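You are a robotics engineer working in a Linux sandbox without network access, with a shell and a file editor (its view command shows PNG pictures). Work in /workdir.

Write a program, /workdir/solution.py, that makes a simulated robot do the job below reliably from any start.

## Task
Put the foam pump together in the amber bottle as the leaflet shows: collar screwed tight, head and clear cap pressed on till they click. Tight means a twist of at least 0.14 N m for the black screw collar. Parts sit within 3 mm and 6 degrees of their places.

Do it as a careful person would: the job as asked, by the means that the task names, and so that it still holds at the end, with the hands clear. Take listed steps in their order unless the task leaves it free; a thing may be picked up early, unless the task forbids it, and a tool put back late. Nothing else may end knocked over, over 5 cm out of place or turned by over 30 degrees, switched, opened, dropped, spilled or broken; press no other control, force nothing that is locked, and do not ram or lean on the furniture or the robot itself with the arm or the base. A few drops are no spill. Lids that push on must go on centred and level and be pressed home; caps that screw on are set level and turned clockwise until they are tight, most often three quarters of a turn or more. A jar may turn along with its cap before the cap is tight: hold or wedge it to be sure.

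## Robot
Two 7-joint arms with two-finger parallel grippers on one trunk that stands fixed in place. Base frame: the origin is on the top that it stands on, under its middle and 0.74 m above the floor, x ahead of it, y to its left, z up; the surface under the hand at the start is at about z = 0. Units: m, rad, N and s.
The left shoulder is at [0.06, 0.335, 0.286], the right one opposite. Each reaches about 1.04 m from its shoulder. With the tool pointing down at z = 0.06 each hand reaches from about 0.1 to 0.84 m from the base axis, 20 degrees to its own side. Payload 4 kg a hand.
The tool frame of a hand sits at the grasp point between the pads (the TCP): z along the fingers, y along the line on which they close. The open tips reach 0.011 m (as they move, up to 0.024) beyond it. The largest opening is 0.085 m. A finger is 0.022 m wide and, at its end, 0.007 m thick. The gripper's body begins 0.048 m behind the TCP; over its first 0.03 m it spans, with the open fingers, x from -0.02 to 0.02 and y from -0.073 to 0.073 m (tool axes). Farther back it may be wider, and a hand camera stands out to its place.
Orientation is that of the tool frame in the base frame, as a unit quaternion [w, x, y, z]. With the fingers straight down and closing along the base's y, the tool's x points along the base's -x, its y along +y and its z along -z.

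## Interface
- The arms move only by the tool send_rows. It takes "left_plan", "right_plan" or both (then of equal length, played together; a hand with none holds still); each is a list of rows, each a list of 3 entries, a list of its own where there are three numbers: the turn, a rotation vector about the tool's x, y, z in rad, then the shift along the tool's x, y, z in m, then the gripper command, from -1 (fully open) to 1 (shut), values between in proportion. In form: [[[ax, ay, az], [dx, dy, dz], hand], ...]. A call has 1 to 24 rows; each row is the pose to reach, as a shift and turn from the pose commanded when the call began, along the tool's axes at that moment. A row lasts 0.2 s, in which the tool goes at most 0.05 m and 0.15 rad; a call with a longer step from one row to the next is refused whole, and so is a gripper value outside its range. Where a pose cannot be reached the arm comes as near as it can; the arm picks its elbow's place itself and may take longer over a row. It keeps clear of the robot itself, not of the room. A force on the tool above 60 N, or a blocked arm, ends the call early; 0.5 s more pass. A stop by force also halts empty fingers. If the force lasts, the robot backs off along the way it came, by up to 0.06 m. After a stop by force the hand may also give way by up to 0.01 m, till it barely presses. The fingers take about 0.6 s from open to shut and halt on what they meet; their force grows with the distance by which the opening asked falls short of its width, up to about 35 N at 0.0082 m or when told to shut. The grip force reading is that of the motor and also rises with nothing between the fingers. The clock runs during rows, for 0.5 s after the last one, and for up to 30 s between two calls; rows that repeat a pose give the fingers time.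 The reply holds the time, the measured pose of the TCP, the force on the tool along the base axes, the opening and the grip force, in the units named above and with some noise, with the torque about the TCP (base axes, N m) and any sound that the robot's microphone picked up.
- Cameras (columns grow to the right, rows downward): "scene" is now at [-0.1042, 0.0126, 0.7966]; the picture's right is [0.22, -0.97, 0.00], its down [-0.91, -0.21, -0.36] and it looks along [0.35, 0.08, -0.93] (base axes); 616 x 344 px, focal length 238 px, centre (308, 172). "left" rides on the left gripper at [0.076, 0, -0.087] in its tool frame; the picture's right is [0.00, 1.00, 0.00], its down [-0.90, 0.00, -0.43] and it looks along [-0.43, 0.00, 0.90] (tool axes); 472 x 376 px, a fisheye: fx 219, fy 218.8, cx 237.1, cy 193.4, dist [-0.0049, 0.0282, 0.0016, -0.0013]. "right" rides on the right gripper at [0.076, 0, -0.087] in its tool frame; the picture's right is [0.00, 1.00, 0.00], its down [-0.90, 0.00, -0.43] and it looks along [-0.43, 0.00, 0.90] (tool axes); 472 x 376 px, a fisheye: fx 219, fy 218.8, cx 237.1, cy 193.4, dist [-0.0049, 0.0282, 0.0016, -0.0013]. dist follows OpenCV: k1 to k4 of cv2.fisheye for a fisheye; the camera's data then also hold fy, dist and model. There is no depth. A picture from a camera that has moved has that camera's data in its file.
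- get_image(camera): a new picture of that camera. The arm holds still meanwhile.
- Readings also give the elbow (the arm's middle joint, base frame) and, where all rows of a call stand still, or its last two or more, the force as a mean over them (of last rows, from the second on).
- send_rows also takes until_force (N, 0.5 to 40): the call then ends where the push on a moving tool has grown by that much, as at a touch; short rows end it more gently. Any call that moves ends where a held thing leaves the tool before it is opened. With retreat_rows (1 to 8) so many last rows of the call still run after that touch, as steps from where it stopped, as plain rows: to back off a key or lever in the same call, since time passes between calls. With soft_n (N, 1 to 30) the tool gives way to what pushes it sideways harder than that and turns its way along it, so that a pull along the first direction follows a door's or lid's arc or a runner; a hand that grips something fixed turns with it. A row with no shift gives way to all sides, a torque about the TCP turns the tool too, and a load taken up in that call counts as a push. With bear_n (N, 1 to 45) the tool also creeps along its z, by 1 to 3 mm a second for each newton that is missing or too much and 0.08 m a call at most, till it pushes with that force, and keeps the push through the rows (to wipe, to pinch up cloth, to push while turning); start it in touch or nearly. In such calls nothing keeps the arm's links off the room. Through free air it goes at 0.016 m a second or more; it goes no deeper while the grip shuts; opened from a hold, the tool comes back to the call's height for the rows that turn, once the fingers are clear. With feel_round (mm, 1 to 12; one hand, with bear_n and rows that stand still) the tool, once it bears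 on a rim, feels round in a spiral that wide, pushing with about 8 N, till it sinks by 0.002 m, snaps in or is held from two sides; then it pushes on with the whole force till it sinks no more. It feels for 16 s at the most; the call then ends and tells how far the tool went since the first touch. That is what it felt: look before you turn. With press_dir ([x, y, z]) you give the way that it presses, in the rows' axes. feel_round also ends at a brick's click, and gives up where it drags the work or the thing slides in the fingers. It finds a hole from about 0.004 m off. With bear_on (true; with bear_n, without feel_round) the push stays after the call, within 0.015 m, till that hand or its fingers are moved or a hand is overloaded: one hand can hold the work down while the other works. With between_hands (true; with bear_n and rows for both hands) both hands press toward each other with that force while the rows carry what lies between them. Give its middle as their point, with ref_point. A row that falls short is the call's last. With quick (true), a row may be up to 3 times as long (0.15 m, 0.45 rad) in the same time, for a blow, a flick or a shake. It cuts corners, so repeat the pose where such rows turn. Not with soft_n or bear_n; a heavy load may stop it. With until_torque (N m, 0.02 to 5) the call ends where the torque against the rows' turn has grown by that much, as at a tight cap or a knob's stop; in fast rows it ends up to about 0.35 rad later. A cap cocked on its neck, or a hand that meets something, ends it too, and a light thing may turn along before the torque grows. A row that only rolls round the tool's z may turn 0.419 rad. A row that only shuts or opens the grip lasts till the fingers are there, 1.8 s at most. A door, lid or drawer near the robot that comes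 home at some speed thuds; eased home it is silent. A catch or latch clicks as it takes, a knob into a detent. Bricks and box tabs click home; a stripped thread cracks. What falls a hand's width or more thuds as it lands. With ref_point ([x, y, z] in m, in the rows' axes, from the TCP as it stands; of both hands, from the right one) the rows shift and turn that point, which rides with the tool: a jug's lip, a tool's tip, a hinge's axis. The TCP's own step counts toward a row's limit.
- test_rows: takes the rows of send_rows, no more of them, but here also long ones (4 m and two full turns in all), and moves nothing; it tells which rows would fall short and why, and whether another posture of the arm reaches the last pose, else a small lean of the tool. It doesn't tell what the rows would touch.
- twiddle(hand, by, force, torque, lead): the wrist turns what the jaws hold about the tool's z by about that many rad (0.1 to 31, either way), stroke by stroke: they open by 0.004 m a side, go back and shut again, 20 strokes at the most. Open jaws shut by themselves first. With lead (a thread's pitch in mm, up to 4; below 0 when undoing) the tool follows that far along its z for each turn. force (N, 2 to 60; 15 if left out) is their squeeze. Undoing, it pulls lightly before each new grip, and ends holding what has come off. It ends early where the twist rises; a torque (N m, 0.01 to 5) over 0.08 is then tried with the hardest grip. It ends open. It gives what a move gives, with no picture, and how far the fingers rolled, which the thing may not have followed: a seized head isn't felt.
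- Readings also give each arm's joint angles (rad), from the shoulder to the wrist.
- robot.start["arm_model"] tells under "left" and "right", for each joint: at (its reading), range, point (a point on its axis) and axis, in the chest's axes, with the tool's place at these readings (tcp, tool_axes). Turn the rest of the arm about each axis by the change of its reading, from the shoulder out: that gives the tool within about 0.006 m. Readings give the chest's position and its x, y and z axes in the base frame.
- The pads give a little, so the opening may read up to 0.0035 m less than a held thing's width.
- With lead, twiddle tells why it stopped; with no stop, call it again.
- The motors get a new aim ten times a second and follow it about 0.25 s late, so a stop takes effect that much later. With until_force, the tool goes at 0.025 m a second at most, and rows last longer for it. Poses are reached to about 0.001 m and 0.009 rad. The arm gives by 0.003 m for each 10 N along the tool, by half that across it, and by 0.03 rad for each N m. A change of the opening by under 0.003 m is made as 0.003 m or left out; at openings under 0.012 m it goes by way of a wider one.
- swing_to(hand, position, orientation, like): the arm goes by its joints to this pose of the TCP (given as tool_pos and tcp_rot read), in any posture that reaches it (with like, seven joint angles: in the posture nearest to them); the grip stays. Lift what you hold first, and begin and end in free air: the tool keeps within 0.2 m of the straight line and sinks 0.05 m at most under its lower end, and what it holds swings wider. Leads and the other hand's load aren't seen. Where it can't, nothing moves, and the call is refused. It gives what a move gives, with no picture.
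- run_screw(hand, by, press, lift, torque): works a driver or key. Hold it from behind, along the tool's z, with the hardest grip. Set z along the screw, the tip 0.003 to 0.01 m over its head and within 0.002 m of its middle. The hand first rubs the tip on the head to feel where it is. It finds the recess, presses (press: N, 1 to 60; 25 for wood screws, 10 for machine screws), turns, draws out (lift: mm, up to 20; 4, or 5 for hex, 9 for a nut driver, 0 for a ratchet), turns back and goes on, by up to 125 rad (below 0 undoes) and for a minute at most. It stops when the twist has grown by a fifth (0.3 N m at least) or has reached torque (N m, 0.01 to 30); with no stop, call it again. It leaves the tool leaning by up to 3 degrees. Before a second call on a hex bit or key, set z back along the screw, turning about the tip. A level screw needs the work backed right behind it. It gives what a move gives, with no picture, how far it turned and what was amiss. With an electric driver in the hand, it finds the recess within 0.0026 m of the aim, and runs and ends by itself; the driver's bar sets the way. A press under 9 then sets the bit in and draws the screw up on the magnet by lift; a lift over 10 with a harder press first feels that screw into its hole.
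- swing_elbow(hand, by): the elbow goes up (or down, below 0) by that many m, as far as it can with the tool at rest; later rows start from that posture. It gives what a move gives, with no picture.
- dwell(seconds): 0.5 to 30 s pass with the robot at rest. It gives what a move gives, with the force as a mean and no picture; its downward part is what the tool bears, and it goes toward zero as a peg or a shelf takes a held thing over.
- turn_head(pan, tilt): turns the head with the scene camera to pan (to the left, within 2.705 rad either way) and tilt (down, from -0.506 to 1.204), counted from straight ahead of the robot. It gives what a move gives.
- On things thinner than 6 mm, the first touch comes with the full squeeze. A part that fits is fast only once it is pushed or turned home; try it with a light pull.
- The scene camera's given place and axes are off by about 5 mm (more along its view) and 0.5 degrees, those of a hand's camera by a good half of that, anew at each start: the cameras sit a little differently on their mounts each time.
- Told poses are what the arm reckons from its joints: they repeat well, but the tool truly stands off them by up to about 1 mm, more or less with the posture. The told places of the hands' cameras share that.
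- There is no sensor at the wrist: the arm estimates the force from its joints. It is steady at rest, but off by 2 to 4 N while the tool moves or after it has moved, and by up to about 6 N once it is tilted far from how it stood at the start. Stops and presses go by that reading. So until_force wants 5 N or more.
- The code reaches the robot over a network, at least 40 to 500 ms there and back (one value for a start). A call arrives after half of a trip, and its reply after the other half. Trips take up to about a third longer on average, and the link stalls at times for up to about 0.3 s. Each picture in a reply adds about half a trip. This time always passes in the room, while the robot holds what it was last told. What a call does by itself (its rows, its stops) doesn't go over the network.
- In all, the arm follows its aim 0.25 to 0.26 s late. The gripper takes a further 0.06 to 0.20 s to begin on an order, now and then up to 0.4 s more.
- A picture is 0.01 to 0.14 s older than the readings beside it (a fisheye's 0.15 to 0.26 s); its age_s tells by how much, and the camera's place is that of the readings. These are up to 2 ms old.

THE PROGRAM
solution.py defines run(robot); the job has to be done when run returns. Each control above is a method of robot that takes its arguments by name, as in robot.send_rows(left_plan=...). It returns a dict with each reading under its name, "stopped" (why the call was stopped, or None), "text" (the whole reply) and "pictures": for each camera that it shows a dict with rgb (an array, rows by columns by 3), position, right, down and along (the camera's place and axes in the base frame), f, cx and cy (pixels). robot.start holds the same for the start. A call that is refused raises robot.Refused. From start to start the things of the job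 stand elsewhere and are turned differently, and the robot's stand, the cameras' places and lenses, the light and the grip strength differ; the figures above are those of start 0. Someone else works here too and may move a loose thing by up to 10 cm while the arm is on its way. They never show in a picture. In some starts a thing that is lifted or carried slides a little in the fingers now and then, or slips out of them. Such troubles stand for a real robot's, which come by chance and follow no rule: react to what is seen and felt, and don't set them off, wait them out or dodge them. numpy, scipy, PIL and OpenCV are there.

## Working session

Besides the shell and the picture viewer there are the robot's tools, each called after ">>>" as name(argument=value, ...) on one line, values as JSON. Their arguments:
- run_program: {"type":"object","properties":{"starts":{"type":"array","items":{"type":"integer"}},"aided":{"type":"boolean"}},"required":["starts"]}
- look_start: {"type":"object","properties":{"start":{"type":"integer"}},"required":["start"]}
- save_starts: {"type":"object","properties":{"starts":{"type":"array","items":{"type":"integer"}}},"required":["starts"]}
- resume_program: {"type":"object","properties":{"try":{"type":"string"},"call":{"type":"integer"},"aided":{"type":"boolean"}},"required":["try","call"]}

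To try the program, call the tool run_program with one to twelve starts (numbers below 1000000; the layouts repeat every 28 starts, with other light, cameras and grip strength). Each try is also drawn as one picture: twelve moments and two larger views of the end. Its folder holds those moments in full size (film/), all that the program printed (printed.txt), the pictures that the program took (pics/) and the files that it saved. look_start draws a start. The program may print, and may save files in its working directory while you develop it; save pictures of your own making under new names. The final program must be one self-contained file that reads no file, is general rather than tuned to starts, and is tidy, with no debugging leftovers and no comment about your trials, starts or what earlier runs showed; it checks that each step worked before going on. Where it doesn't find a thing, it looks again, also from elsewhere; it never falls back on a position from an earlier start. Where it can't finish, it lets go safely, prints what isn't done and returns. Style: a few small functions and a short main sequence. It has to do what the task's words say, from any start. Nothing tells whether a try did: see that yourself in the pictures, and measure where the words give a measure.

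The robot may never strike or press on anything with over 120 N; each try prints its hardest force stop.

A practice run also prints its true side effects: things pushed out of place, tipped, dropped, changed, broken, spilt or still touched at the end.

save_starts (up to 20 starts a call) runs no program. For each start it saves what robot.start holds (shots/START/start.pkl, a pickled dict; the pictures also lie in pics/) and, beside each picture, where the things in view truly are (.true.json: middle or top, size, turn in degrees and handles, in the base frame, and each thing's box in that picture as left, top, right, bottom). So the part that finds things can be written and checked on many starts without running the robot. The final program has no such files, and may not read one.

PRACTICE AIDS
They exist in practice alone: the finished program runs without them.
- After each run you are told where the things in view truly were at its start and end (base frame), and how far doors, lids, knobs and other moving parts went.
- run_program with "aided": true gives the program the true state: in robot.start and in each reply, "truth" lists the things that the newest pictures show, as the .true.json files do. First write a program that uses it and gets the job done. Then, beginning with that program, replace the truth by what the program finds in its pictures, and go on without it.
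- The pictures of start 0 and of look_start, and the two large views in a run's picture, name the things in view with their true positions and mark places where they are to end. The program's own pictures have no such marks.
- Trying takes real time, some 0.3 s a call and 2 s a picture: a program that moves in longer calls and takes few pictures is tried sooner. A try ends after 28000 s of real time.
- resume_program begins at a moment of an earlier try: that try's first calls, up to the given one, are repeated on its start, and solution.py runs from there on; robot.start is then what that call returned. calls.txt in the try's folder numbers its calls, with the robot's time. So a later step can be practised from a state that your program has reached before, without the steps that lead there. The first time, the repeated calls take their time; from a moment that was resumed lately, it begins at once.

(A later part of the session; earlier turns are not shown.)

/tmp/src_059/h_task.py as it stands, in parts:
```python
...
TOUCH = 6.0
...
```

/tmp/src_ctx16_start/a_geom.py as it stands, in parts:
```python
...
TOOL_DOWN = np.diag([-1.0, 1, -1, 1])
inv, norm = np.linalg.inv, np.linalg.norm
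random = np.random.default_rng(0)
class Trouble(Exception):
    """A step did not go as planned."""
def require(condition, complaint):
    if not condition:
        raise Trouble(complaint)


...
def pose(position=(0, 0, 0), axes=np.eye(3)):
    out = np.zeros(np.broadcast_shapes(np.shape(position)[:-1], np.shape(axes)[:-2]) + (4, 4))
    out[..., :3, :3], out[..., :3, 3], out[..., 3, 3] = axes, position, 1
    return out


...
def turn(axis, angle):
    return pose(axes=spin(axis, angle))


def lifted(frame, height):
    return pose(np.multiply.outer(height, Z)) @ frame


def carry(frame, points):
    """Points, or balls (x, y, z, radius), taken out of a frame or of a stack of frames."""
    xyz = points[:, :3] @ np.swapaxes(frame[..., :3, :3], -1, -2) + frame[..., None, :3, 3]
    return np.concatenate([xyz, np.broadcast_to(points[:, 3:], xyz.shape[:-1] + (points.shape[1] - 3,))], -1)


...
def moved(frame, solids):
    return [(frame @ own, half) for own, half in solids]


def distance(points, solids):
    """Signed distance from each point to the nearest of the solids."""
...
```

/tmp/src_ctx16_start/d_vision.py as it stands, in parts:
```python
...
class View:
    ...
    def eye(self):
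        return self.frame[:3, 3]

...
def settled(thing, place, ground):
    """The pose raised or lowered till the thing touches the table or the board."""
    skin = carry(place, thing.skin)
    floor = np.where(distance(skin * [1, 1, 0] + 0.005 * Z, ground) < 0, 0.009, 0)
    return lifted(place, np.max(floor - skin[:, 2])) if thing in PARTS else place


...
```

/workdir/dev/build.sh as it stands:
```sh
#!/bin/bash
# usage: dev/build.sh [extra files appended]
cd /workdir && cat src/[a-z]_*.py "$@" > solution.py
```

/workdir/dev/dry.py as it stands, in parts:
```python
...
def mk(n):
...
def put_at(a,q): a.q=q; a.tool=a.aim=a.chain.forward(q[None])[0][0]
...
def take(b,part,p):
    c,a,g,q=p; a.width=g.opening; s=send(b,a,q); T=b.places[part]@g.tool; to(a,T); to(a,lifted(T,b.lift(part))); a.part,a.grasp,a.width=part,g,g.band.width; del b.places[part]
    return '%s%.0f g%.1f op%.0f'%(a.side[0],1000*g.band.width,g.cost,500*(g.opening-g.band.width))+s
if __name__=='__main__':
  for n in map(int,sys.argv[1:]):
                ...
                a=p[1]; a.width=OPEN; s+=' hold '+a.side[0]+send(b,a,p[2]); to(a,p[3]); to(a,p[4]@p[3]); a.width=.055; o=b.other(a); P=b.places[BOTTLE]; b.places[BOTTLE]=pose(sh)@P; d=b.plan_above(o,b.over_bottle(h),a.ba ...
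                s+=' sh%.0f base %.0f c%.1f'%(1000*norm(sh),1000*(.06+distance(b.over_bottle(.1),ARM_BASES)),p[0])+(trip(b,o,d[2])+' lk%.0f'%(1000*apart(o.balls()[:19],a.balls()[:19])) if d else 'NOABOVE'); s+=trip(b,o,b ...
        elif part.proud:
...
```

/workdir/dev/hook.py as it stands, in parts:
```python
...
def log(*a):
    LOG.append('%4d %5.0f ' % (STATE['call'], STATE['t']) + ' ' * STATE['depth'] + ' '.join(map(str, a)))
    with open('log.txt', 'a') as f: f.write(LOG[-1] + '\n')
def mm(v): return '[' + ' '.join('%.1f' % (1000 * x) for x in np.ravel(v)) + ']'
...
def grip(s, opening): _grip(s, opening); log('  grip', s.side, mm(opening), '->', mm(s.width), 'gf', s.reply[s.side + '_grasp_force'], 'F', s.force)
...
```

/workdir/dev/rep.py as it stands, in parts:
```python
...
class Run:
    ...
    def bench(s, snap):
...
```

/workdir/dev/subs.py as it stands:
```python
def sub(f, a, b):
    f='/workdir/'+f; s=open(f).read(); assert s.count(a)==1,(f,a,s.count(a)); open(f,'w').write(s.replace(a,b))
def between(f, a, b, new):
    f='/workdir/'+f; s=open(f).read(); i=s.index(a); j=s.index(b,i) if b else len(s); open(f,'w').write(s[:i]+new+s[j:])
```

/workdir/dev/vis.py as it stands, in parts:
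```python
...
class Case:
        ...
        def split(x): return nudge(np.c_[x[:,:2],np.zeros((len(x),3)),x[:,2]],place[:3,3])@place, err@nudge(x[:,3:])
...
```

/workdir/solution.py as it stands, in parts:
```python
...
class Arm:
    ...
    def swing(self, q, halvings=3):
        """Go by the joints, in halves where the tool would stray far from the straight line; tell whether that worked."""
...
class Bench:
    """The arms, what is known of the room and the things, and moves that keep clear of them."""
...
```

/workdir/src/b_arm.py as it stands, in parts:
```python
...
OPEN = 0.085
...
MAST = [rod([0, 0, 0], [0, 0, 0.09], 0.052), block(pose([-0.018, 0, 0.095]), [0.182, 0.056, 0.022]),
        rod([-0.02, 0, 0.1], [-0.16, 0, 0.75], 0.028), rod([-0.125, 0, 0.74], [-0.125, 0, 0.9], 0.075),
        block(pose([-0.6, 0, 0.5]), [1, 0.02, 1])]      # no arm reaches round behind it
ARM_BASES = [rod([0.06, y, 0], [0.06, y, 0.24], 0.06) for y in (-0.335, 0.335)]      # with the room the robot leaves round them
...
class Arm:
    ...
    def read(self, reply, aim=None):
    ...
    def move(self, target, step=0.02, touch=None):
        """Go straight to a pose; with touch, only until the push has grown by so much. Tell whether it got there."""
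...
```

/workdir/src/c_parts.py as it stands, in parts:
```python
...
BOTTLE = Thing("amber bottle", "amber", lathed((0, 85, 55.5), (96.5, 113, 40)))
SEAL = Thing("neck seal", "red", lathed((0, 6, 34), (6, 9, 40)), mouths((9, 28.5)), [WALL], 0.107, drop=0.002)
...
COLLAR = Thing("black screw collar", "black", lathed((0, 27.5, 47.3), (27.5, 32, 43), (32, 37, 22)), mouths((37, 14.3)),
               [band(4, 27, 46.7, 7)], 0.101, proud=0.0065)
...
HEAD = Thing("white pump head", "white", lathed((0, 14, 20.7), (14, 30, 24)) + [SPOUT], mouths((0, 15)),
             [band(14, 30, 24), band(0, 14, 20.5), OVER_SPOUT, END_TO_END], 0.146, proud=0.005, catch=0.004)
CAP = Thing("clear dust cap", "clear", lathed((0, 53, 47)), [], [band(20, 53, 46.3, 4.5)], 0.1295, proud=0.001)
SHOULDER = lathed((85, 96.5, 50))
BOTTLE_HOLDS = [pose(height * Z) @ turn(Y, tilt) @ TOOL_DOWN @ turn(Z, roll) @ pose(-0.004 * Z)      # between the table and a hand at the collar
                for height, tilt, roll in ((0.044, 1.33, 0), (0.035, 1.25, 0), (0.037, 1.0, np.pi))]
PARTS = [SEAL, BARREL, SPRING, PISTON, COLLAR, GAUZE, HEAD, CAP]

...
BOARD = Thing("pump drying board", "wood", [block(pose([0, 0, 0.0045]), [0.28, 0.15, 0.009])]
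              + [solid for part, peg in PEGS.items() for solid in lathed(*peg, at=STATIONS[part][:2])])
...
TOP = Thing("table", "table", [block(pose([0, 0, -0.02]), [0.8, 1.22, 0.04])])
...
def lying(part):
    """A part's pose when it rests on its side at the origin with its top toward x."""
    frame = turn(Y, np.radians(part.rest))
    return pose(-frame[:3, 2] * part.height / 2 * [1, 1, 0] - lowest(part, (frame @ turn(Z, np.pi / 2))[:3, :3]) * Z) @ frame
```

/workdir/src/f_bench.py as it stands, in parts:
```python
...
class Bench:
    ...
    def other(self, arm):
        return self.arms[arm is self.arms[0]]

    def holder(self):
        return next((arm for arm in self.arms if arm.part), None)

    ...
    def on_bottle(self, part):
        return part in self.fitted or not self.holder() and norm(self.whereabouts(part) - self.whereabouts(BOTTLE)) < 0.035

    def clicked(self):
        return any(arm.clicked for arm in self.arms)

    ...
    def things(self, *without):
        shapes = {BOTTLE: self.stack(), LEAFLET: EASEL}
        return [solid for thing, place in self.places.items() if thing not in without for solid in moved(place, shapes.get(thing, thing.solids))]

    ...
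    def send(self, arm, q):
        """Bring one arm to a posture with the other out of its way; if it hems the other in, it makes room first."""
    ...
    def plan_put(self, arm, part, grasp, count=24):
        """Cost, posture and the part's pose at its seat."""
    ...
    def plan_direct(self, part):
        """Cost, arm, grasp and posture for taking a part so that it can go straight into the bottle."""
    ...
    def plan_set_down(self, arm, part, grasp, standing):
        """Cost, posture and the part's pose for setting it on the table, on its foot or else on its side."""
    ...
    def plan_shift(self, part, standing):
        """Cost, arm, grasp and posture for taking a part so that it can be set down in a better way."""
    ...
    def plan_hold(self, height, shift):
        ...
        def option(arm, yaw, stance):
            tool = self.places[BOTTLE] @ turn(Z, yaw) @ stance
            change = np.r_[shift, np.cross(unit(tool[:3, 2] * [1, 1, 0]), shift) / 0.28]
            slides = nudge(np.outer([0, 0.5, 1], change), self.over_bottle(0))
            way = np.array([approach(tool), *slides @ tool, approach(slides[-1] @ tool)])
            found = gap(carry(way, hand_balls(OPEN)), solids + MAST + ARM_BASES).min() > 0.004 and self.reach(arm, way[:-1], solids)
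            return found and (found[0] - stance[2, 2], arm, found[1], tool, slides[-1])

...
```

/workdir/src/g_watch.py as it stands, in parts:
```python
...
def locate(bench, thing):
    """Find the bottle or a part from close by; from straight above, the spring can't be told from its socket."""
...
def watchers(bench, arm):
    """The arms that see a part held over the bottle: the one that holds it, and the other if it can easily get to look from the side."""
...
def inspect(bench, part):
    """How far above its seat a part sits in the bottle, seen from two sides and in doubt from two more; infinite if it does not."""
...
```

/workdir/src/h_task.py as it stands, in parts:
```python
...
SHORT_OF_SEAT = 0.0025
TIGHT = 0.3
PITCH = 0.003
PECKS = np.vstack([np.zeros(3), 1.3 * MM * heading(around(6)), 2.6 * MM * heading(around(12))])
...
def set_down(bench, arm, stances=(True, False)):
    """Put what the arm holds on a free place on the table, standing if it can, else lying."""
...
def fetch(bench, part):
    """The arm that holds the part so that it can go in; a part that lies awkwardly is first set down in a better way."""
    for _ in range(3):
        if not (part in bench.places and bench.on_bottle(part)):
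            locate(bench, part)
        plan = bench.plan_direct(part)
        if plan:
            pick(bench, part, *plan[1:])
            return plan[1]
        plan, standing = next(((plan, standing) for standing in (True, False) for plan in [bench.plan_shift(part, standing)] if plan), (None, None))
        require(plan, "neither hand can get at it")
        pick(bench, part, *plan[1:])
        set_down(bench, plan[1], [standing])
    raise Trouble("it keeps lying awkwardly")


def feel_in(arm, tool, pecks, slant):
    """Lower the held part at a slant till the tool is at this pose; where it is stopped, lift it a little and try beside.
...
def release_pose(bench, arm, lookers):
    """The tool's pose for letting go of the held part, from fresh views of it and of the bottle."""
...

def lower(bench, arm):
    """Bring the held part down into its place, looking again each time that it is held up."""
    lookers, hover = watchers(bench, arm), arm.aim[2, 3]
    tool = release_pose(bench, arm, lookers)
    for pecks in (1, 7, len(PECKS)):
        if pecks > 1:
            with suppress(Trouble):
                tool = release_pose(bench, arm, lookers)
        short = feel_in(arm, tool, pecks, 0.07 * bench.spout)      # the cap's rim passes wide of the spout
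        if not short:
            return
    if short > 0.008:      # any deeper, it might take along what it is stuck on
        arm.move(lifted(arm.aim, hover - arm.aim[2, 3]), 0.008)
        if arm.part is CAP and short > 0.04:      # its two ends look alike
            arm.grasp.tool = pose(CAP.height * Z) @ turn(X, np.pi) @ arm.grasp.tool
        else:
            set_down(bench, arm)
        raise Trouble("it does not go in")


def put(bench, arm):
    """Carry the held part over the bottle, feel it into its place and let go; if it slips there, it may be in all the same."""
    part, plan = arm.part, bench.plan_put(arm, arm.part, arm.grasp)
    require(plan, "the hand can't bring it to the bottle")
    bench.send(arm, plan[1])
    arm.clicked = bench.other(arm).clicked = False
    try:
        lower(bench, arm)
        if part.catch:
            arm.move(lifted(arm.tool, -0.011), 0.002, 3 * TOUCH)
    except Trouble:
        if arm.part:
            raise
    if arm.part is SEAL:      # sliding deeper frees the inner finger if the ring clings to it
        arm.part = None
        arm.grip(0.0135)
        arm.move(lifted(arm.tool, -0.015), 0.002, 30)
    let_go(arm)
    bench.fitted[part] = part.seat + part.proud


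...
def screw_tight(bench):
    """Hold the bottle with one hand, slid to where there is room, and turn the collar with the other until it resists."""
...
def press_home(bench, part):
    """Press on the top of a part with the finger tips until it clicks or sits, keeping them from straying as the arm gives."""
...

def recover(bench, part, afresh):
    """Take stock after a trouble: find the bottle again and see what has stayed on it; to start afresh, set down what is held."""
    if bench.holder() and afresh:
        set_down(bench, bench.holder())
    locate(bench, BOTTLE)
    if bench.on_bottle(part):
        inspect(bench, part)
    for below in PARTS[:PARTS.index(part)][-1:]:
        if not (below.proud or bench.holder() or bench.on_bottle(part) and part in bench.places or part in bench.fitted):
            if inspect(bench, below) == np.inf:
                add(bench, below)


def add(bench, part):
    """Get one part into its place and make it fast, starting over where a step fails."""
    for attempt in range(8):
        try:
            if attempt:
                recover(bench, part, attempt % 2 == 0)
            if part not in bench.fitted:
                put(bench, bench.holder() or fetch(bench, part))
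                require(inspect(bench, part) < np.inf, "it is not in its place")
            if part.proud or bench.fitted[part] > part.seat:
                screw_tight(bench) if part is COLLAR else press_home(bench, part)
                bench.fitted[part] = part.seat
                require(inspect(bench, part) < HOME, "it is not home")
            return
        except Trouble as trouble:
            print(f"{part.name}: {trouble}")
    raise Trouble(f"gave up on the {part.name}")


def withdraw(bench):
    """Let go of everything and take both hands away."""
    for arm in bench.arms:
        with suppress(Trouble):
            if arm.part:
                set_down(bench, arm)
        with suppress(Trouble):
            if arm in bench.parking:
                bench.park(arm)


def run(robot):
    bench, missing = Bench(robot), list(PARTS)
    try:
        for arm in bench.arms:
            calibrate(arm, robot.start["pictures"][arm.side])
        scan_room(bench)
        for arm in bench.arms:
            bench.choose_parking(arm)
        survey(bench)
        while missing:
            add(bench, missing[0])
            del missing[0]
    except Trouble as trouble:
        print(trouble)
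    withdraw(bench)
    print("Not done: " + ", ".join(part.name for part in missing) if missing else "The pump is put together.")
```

```bash
cd /workdir && cat > /tmp/e2.py <<'EOF'
exec(open('/workdir/dev/subs.py').read())
between('src/h_task.py', "def lower(", "    if arm.part is SEAL:      # sliding", '''def lower(bench, arm):
    """Bring the held part down into its place, looking again each time that it is held up; tell how much too short it stays."""
    lookers = watchers(bench, arm)
    tool = release_pose(bench, arm, lookers)
    for pecks in (1, 7, len(PECKS)):
        if pecks > 1:
            with suppress(Trouble):
                tool = release_pose(bench, arm, lookers)
        short = feel_in(arm, tool, pecks, 0.07 * bench.spout)      # the cap's rim passes wide of the spout
        if not short:
            break
    if arm.part.catch and short < STUCK:
        arm.move(lifted(arm.tool, -0.011), 0.002, 3 * TOUCH)
    return short


def take_back(bench, arm, hover, short):
    """Lift a part that does not go in, to be taken anew; a cap that stays far up is the wrong way round."""
    arm.move(lifted(arm.aim, hover - arm.aim[2, 3]), 0.008)
    if arm.part is CAP and short > 0.04:
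        arm.grasp.tool = pose(CAP.height * Z) @ turn(X, np.pi) @ arm.grasp.tool
    else:
        set_down(bench, arm)


def put(bench, arm):
    """Carry the held part over the bottle, feel it into its place and let go; if it slips there, it may be in all the same."""
    part, plan = arm.part, bench.plan_put(arm, arm.part, arm.grasp)
    require(plan, "the hand can't bring it to the bottle")
    bench.send(arm, plan[1])
    arm.clicked = bench.other(arm).clicked = False
    hover, short = arm.aim[2, 3], 0
    try:
        short = lower(bench, arm)
    except Trouble:
        if arm.part:
            raise
    if short >= STUCK:
        take_back(bench, arm, hover, short)
        raise Trouble("it does not go in")
''')
sub('src/h_task.py', "TIGHT = 0.3\n", "STUCK = 0.008         # a part that has gone deeper than this would take along what it is stuck on\nTIGHT = 0.3\n")
between('src/h_task.py', "def recover(", "def withdraw(", '''def add(bench, part):
    """Get one part into its place and make it fast."""
    if part not in bench.fitted:
        put(bench, bench.holder() or fetch(bench, part))
        require(inspect(bench, part) < np.inf, "it is not in its place")
    if part.proud or bench.fitted[part] > part.seat:
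        screw_tight(bench) if part is COLLAR else press_home(bench, part)
        bench.fitted[part] = part.seat
        require(inspect(bench, part) < HOME, "it is not home")


def recover(bench, missing, afresh):
    """Take stock after a trouble: find the bottle again and see what has stayed on it; to start afresh, set down what is held."""
    part = missing[0]
    if bench.holder() and afresh:
        set_down(bench, bench.holder())
    locate(bench, BOTTLE)
    if bench.on_bottle(part):
        inspect(bench, part)
    if bench.fitted and not (bench.holder() or part in bench.fitted or bench.cocked(part)):
        below = list(bench.fitted)[-1]
        if not below.proud and inspect(bench, below) == np.inf:
            missing.insert(0, below)


def assemble(bench, missing):
    """Work off the missing parts in their order, starting over where a step fails."""
    failures = []
    while missing:
        count = failures.count(missing[0])
        require(count < 8, f"gave up on the {missing[0].name}")
        try:
            if count:
                recover(bench, missing, count % 2 == 0)
            add(bench, missing[0])
            del missing[0]
        except Trouble as trouble:
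            print(f"{missing[0].name}: {trouble}")
            failures.append(missing[0])


''')
between('src/h_task.py', "        while missing:\n            add(bench", "    except Trouble as trouble:\n        print(trouble)", "        assemble(bench, missing)\n")
sub('src/h_task.py', "if not (part in bench.places and bench.on_bottle(part)):", "if not bench.cocked(part):")
sub('src/f_bench.py', '''    def clicked(self):''', '''    def cocked(self, part):
        return part in self.places and self.on_bottle(part)

    def clicked(self):''')
sub('dev/resume.py', '''        while missing:
            add(b, missing[0]); del missing[0]
''', '''        assemble(b, missing)
''')
EOF
python3 /tmp/e2.py && cat > dev/dropdry.py <<'EOF'
"""Planning dry run for parts dropped at random."""
import sys
src=open('/workdir/dev/dry.py').read().split("if __name__")[0]; exec(src)
exec(open('/workdir/src/d_vision.py').read())
rng=np.random.default_rng(int(sys.argv[1]))
for n in map(int,sys.argv[1:]):
    b0=mk(n); t0=time.time(); out=[]
    for a in b0.arms: put_at(a,b0.parking[a])
    P0=dict(b0.places)
    for i,part in enumerate(PARTS):
      for rep in range(2):
        b=b0; b.places={k:v for k,v in P0.items() if k not in PARTS[:i+1]}; b.fitted={p:p.seat for p in PARTS[:i]}
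        for a in b.arms: put_at(a,b.parking[a]); a.part=None; a.width=OPEN
        ground=moved(b.table[0],TOP.solids)+moved(b.places[BOARD],BOARD.solids)
        for k in range(200):
            s=rng.uniform(); c=((1-s)*P0[part][:3,3]+s*P0[BOTTLE][:3,3])*[1,1,0]+np.r_[rng.normal(0,.06,2),0]
            kind=rng.choice(['lie','lie','lie','up','down']) if part in (HEAD,COLLAR,CAP) else 'up' if part is SEAL else 'lie'
            if kind=='down' and part is CAP: kind='lie'
            F={'lie':lying(part)@turn(Z,rng.choice([-1.16,1.16])*(part is HEAD)),'up':np.eye(4),'down':turn(X,np.pi)}[kind]
            place=settled(part,pose(c)@turn(Z,rng.uniform(0,7))@F,ground)
            sk=carry(place,part.skin); fl=distance(sk*[1,1,0]+.005*Z,ground)<0
            if (fl.all() or not fl.any()) and distance(sk,b.things()+MAST+ARM_BASES).min()>-.0002 and distance(sk,[b.table]).max()<0: break
        b.places[part]=place; s=part.name.split()[-1][:4]+' '+kind+' at %s gap%.0f:'%(np.round(c[:2],2),1000*distance(sk[sk[:,2]>sk[:,2].min()+.004],[x for x in b.things(part) if x[1][2]>.0046 or x[0][2,3]>.005 or not fl.any()]+MAST+ARM_BASES).min())
        for k in range(3):
            p=b.plan_direct(part)
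            if p: break
            p,st=next(((p,st) for st in (True,False) for p in [b.plan_shift(part,st)] if p),(None,None))
            if not p: s+='NOPLAN'; break
            s+=take(b,part,p); a=p[1]; d=b.plan_set_down(a,part,p[2],st)
            if not d: s+='NOSET'; a.part=None; p=None; break
            s+=send(b,a,d[1])+(' stand ' if st else ' lie '); b.places[part]=d[2]; a.part=None; p=None
        else: s+='LOOP'
        if p:
            s+=take(b,part,p); a=p[1]; d=b.plan_put(a,part,p[2]); s+=send(b,a,d[1]) if d else 'NOPUT'; a.part=None
        print(n,s,flush=True)
EOF
time dev/par.sh dev/dry.py > /tmp/dry.txt; cut -c1-330 /tmp/dry.txt
```

```text
0 24s  | seal:r10 g4.4 op5 | barr:l28 g2.8 op9 | spri:r10 g1.0 op9 | pist:r14 g0.1 op9 | coll:r47 g0.1 op9 hold l sh30 base 217 c1.9 lk149 | inse:l9 g0.5 op9 | head:r24 g3.4 op4 lie l20 g1.1 op9 | cap:r46 g0.2 op9
1 15s  | seal:r10 g4.4 op5 | barr:r28 g2.3 op9 | spri:r10 g1.0 op9 | pist:r14 g0.1 op9 | coll:r47 g0.1 op9 hold l sh30 base 230 c1.9 lk152 | inse:l9 g0.5 op9 | head:l20 g1.1 op9 | cap:r46 g0.2 op9
2 19s  | seal:r10 g4.4 op5 | barr:l28 g2.3 op9 | spri:r10 g1.0 op9 | pist:r14 g0.1 op9 | coll:r47 g0.1 op9 hold r sh30 base 220 c2.5 lk303 | inse:l9 g0.5 op9 | head:l30 g1.1 op9 lie l24 g0.7 op9 | cap:r46 g0.1 op9
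3 23s  | seal:r10 g4.4 op5 | barr:r28 g2.3 op9 | spri:r10 g1.0 op9 | pist:r14 g0.1 op9 | coll:r47 g0.1 op9 hold r sh0 base 231 c2.6 lk303 | inse:l9 g0.5 op9 | head:l20 g2.5 op9 lie r24 g0.7 op9 | cap:l46 g0.2 op9
4 33s  | seal:l10 g4.4 op5 | barr:r28 g2.3 op9 | spri:r10 g1.7 op9 | pist:r14 g0.1 op9 | coll:l47 g0.2 op9 hold r sh90 base 236 c2.2 lk158 | inse:r9 g0.5 op9 | head:r24 g1.5 op9 lie r24 g0.9 op9 | cap:l46 g0.2 op9
5 19s  | seal:l10 g4.4 op5 | barr:l28 g2.4 op9 | spri:l10 g1.7 op9 | pist:l22 g1.9 op4 lie r14 g1.4 op9 | coll:l47 g0.1 op9 hold r sh60 base 218 c1.8 lk142 | inse:r9 g0.5 op9 | head:r30 g2.2 op9 | cap:l46 g0.2 op9
6 15s  | seal:r10 g4.4 op5 | barr:l28 g2.8 op9 | spri:r10 g1.0 op9 | pist:r14 g0.1 op9 | coll:r47 g0.1 op9 hold r sh30 base 228 c2.5 lk303 | inse:l9 g0.5 op9 | head:l20 g1.1 op9 | cap:r46 g0.2 op9
7 15s  | seal:r10 g4.4 op5 | barr:r28 g2.3 op9 | spri:r10 g1.0 op9 | pist:r14 g0.1 op9 | coll:r47 g0.1 op9 hold l sh0 base 263 c2.3 lk181 | inse:l9 g0.5 op9 | head:l30 g2.1 op9 | cap:l46 g0.1 op9
8 16s  | seal:r10 g4.4 op5 | barr:r28 g2.3 op9 | spri:r10 g1.0 op9 | pist:r14 g1.9 op9 | coll:l47 g0.2 op9 hold l sh60 base 233 c2.1 lk163 | inse:l9 g0.5 op9 | head:l20 g1.1 op9 | cap:r46 g0.2 op9
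9 30s  | seal:l10 g4.4 op5 | barr:r28 g2.3 op9 | spri:l10 g1.7 op9 | pist:l14 g0.1 op9 | coll:l47 g0.1 op9 NOHOLD | inse:r9 g0.5 op9 | head:r20 g1.1 op9 | cap:l46 g0.2 op9
10 33s  | seal:l10 g4.4 op5 | barr:l28 g2.4 op9 | spri:l10 g1.7 op9 | pist:l14 g0.1 op9 | coll:l47 g0.1 op9 hold r sh90 base 232 c2.2 lk154 | inse:r9 g0.5 op9 | head:r24 g2.6 op4 lie r20 g1.1 op9 | cap:l46 g0.2 op9
11 13s  | seal:l10 g4.4 op5 | barr:r28 g2.3 op9 | spri:l10 g1.7 op9 | pist:l14 g0.3 op9 | coll:l47 g0.2 op9 hold r sh60 base 222 c1.7 lk145 | inse:r9 g0.5 op9 | head:r20 g2.5 op4 | cap:r46 g0.2 op9
12 15s  | seal:l10 g4.4 op5 | barr:l28 g2.4 op9 | spri:r10 g1.7 op9 | pist:l14 g0.1 op9 | coll:l47 g0.1 op9 hold r sh60 base 224 c1.8 lk147 | inse:r9 g0.5 op9 | head:r20 g1.6 op9 | cap:r46 g0.2 op9
13 18s  | seal:r10 g4.4 op5 | barr:l39 g3.0 op9 | spri:l10 g1.0 op9 | pist:l14 g0.1 op9 | coll:r47 g0.1 op9 hold l sh0 base 234 c2.0 lk165 | inse:l9 g0.5 op9 | head:l20 g1.5 op4 | cap:l46 g0.1 op9
14 15s  | seal:r10 g4.4 op5 | barr:r28 g1.4 op9 | spri:r10 g1.0 op9 | pist:r14 g0.1 op9 | coll:r47 g0.1 op9 hold l sh30 base 214 c1.9 lk147 | inse:l9 g0.5 op9 | head:l20 g1.1 op9 | cap:r46 g0.2 op9
15 13s  | seal:l10 g4.4 op5 | barr:r28 g2.3 op9 | spri:l10 g1.7 op9 | pist:l14 g0.1 op9 | coll:l47 g0.1 op9 hold r sh90 base 240 c2.1 lk161 | inse:r9 g0.5 op9 | head:r20 g1.2 op9 | cap:l46 g0.2 op9
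16 14s  | seal:r10 g4.4 op5 | barr:r28 g2.3 op9 | spri:r10 g1.0 op9 | pist:r14 g0.1 op9 | coll:r47 g0.1 op9 hold r sh0 base 237 c2.3 lk262 | inse:l9 g0.5 op9 | head:r30 g1.7 op9 | cap:r46 g0.1 op9
17 15s  | seal:r10 g4.4 op5 | barr:l39 g4.5 op9 | spri:r10 g1.0 op9 | pist:r14 g1.4 op9 | coll:r47 g0.1 op9 hold l sh30 base 217 c1.8 lk149 | inse:l9 g0.5 op9 | head:l30 g3.7 op9 | cap:r46 g0.2 op9
18 15s  | seal:r10 g4.4 op5 | barr:r28 g2.4 op9 | spri:r10 g1.0 op9 | pist:r14 g1.8 op9 | coll:r47 g0.1 op9 hold r sh30 base 231 c2.4 lk303 | inse:l9 g0.5 op9 | head:l24 g1.9 op9 | cap:r46 g0.2 op9
19 14s  | seal:r10 g4.4 op5 | barr:l28 g1.4 op9 | spri:l10 g1.0 op9 | pist:r14 g2.1 op9 | coll:r47 g0.1 op9 hold r sh0 base 229 c2.2 lk303 | inse:l9 g0.5 op9 | head:l20 g2.7 op9 | cap:l46 g0.1 op9
20 14s  | seal:r10 g4.4 op5 | barr:l28 g3.3 op4 | spri:r10 g1.0 op9 | pist:r14 g0.1 op9 | coll:r47 g0.1 op9 hold l sh30 base 221 c2.3 lk154 | inse:l9 g0.5 op9 | head:l30 g1.8 op9 | cap:r46 g0.2 op9
21 14s  | seal:r10 g4.4 op5 | barr:l28 g2.3 op9 | spri:r10 g1.0 op9 | pist:r14 g1.4 op9 | coll:r47 g0.1 op9 hold r sh0 base 263 c2.1 lk303 | inse:l9 g0.5 op9 | head:l24 g1.9 op6 | cap:l46 g0.1 op9
22 15s  | seal:r10 g4.4 op5 | barr:l28 g2.3 op9 | spri:r10 g1.0 op9 | pist:r14 g0.1 op9 | coll:r47 g0.3 op9 hold l sh0 base 233 c1.8 lk163 | inse:l9 g0.5 op9 | head:l30 g1.3 op9 | cap:l46 g0.1 op9
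23 15s  | seal:r10 g4.4 op5 | barr:r28 g1.4 op9 | spri:r10 g1.0 op9 | pist:r14 g2.0 op9 | coll:r47 g0.1 op9 hold l sh0 base 215 c1.8 lk148 | inse:l9 g0.5 op9 | head:l30 g1.9 op9 | cap:r46 g0.2 op9
24 15s  | seal:r10 g4.4 op5 | barr:r28 g1.4 op9 | spri:r10 g1.0 op9 | pist:r14 g0.1 op9 | coll:r47 g0.1 op9 hold l sh0 base 219 c1.9 lk151 | inse:l9 g0.5 op9 | head:l30 g2.1 op9 | cap:r46 g0.2 op9
25 17s  | seal:r10 g4.4 op5 | barr:l39 g3.7 op4 | spri:r10 g1.0 op9 | pist:r14 g0.1 op9 | coll:r47 g0.1 op9 hold l sh30 base 219 c2.1 lk142 | inse:l9 g0.5 op9 | head:l30 g1.8 op9 | cap:r46 g0.2 op9
26 15s  | seal:r10 g4.4 op5 | barr:l28 g2.8 op9 | spri:r10 g1.0 op9 | pist:r14 g0.1 op9 | coll:r47 g0.1 op9 hold l sh0 base 237 c1.9 lk166 | inse:l9 g0.5 op9 | head:r30 g2.0 op9 | cap:l46 g0.1 op9
27 16s  | seal:r10 g4.4 op5 | barr:r28 g1.4 op9 | spri:r10 g1.0 op9 | pist:r14 g1.5 op9 | coll:r47 g0.1 op9 hold l sh0 base 220 c1.9 lk152 | inse:l9 g0.5 op9 | head:l30 g2.3 op9 | cap:l46 g0.1 op9
real	4m17.231s
user	8m9.926s
sys	0m1.952s
```

```bash
cd /workdir && cat > /tmp/e3.py <<'EOF'
exec(open('/workdir/dev/subs.py').read())
between('src/c_parts.py', "BOTTLE_HOLDS =", "PARTS = [", '''BOTTLE_HOLDS = [pose(height * Z) @ turn(Y, tilt) @ TOOL_DOWN @ turn(Z, roll) @ pose(-back * Z)      # between the table and a hand at the collar
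                for height, tilt, roll in ((0.044, 1.33, 0), (0.035, 1.25, 0), (0.037, 1.0, np.pi)) for back in (0.004, 0.008)]
''')
sub('src/f_bench.py', "return found and (found[0] - stance[2, 2], arm,", "return found and (found[0] - stance[2, 2] + 100 * abs(stance[0, 3]), arm,")
sub('dev/dry.py', "s+=' sh%.0f base", "s+=' bk%.0f'%(1000*norm((p[3]-P)[:2,3])); s+=' sh%.0f base")
EOF
python3 /tmp/e3.py; dev/par.sh dev/dry.py 9 4 10 15 0 7 | grep -o "^[0-9]* [0-9]*s\|coll[^|]*" | paste - -; time timeout 560 dev/par.sh dev/dropdry.py 0 4 1 9 > /tmp/drop.txt; cat /tmp/a.txt /tmp/b.txt | cut -c1-150
```

```text
0 29s	coll:r47 g0.1 op9 hold l bk4 sh30 base 217 c2.3 lk141 
4 38s	coll:l47 g0.2 op9 hold r bk4 sh90 base 236 c2.6 lk158 
7 19s	coll:r47 g0.1 op9 hold l bk4 sh0 base 263 c2.6 lk190 
9 15s	coll:l47 g0.1 op9 hold r bk7 sh90 base 231 c2.6 lk153 
10 38s	coll:l47 g0.1 op9 hold r bk4 sh90 base 232 c2.5 lk154 
15 17s	coll:l47 g0.1 op9 hold r bk4 sh90 base 240 c2.5 lk161 
0 seal up at [0.24 0.22] gap36:r10 g4.0 op5
0 seal up at [0.11 0.1 ] gap34:r10 g4.0 op5
0 barr lie at [ 0.3  -0.13] gap29:l28 g2.3 op9
0 barr lie at [ 0.28 -0.18] gap12:l28 g2.8 op9
0 spri lie at [0.13 0.11] gap29:r10 g2.1 op9 lie l10 g3.0 op9
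0 spri lie at [0.21 0.07] gap5:l10 g3.0 op9
0 pist lie at [0.26 0.28] gap22:r14 g1.4 op9
0 pist lie at [0.1  0.15] gap16:r22 g1.4 op9 lie l14 g1.4 op9
0 coll up at [0.17 0.11] gap20:r47 g0.2 op9
0 coll lie at [0.19 0.01] gap9:l47 g0.4 op9
0 inse lie at [0.18 0.14] gap11:NOPLAN
0 inse lie at [0.14 0.14] gap14:NOPLAN
0 head up at [ 0.2  -0.26] gap16:l30 g0.4 op9
0 head lie at [0.13 0.08] gap11:r30 g1.7 op4
0 cap up at [0.16 0.09] gap21:r46 g0.1 op9
0 cap lie at [0.25 0.24] gap20:r46 g0.5 op9
1 seal up at [0.02 0.07] gap4:r10 g4.4 op5
1 seal up at [-0.01  0.11] gap40:r10 g4.0 op5
1 barr lie at [0.18 0.13] gap4:l28 g2.3 op9
1 barr lie at [0.26 0.  ] gap15:r28 g2.3 op9
1 spri lie at [0.22 0.13] gap20:r10 g3.0 op9
1 spri lie at [0.24 0.12] gap33:r10 g3.0 op9
1 pist lie at [0.22 0.09] gap13:r14 g2.0 op9
1 pist lie at [0.15 0.23] gap20:r22 g1.2 op9 lie r14 g1.6 op9
1 coll lie at [0.14 0.1 ] gap21:l47 g0.5 op9
1 coll lie at [0.26 0.08] gap25:r47 g0.5 op9
1 inse lie at [ 0.11 -0.03] gap5:r9 g3.2 op9 lie r9 g2.5 op9
1 inse lie at [0.2  0.04] gap17:r9 g2.6 op6
1 head lie at [0.13 0.11] gap25:r30 g1.4 op9
1 head down at [0.15 0.04] gap16:r24 g1.5 op9 lie r24 g0.8 op9
1 cap up at [0.14 0.12] gap10:r46 g0.1 op9
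1 cap lie at [0.24 0.12] gap26:r46 g0.5 op9
4 seal up at [ 0.17 -0.14] gap46:l10 g4.0 op5
4 seal up at [ 0.15 -0.3 ] gap13:NOPLAN
4 barr lie at [ 0.32 -0.2 ] gap16:r28 g2.3 op9
4 barr lie at [ 0.51 -0.45] gap20:r28 g2.3 op9
4 spri lie at [ 0.23 -0.37] gap12:NOPLAN
4 spri lie at [ 0.24 -0.23] gap3:r10 g2.9 op9 stand l10 g1.0 op9
4 pist lie at [ 0.18 -0.28] gap5:NOPLAN
4 pist lie at [ 0.25 -0.36] gap2:r14 g1.7 op9 lie r14 g1.6 op9
4 coll lie at [ 0.17 -0.18] gap15:r47 g1.0 op9
4 coll lie at [ 0.24 -0.33] gap11:r47 g1.1 op9
4 inse lie at [ 0.31 -0.42] gap15:NOPLAN
4 inse lie at [ 0.15 -0.27] gap5:NOPLAN
4 head up at [ 0.39 -0.23] gap93:l24 g0.1 op9
4 head lie at [ 0.32 -0.41] gap1:r30 g2.4 op6 lie r20 g1.1 op9
4 cap lie at [ 0.26 -0.2 ] gap10:r46 g0.4 op9
4 cap lie at [ 0.24 -0.2 ] gap18:r46 g0.4 op9
9 seal up at [ 0.21 -0.53] gap78:r10 g4.0 op5 stand r10 g4.0 op5 stand r10 g4.0 op5 stand LOOP
9 seal up at [ 0.17 -0.3 ] gap9:NOPLAN
9 barr lie at [ 0.33 -0.24] gap17:r28 g2.3 op9
9 barr lie at [ 0.2  -0.13] gap19:r28 g2.8 op9
9 spri lie at [ 0.23 -0.36] gap5:l10 g2.1 op9 lie r10 g3.4 op9 stand l10 g1.7 op9
9 spri lie at [ 0.28 -0.32] gap-0:NOPLAN
9 pist lie at [ 0.26 -0.22] gap12:r14 g1.8 op9
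9 pist lie at [ 0.15 -0.29] gap7:r14 g2.0 op9
9 coll lie at [ 0.24 -0.31] gap3:r47 g0.6 op9
9 coll down at [ 0.15 -0.29] gap11:NOPLAN
9 inse lie at [ 0.36 -0.31] gap7:r9 g2.1 op9 lie r9 g2.5 op9
9 inse lie at [ 0.15 -0.3 ] gap25:NOPLAN
9 head lie at [ 0.17 -0.31] gap7:r30 g1.1 op9 lie r24 g0.7 op9
9 head down at [ 0.25 -0.36] gap9:l24 g1.6 op6 lie r24 g1.2 op9
9 cap lie at [ 0.26 -0.33] gap14:r46 g0.5 op9
9 cap up at [ 0.23 -0.31] gap1:l46 g0.1 op9
real	1m39.765s
user	3m7.880s
sys	0m0.385s
```

```bash
cd /workdir && cat > dev/drop.py <<'EOF'

# ---- dev: practise recovery by letting go of some parts on the way
_go = Bench.go
DROPS = []
def dropping_go(self, arm, q):
    if not DROPS:
        rng = np.random.default_rng(int(1e4 * sum(np.abs(self.robot.start['left_tool_pos']))) + int(1e4 * sum(np.abs(self.robot.start['right_tool_pos']))))
        w = np.array([2, 1, 5, 3, 3, 7, 3, 5.])
        DROPS.extend([rng] + [PARTS[i] for i in rng.choice(8, 3, replace=False, p=w / w.sum())])
    if arm.part in DROPS[1:]:
        DROPS.remove(arm.part)
        way = self.way(arm, q)
        if way:
            arm.swing(arm.q + DROPS[0].uniform(.15, .85) * (way[0] - arm.q))
        log('DROP', arm.part.name, 'at', mm(arm.tool[:3, 3]))
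        arm.grip(arm.width + .03)
    return _go(self, arm, q)
Bench.go = dropping_go
EOF
dev/build.sh dev/aid.py dev/hook.py dev/drop.py && python3 -c "
import ast;ast.parse(open('/workdir/solution.py').read())"
```

```text
(no output)
```

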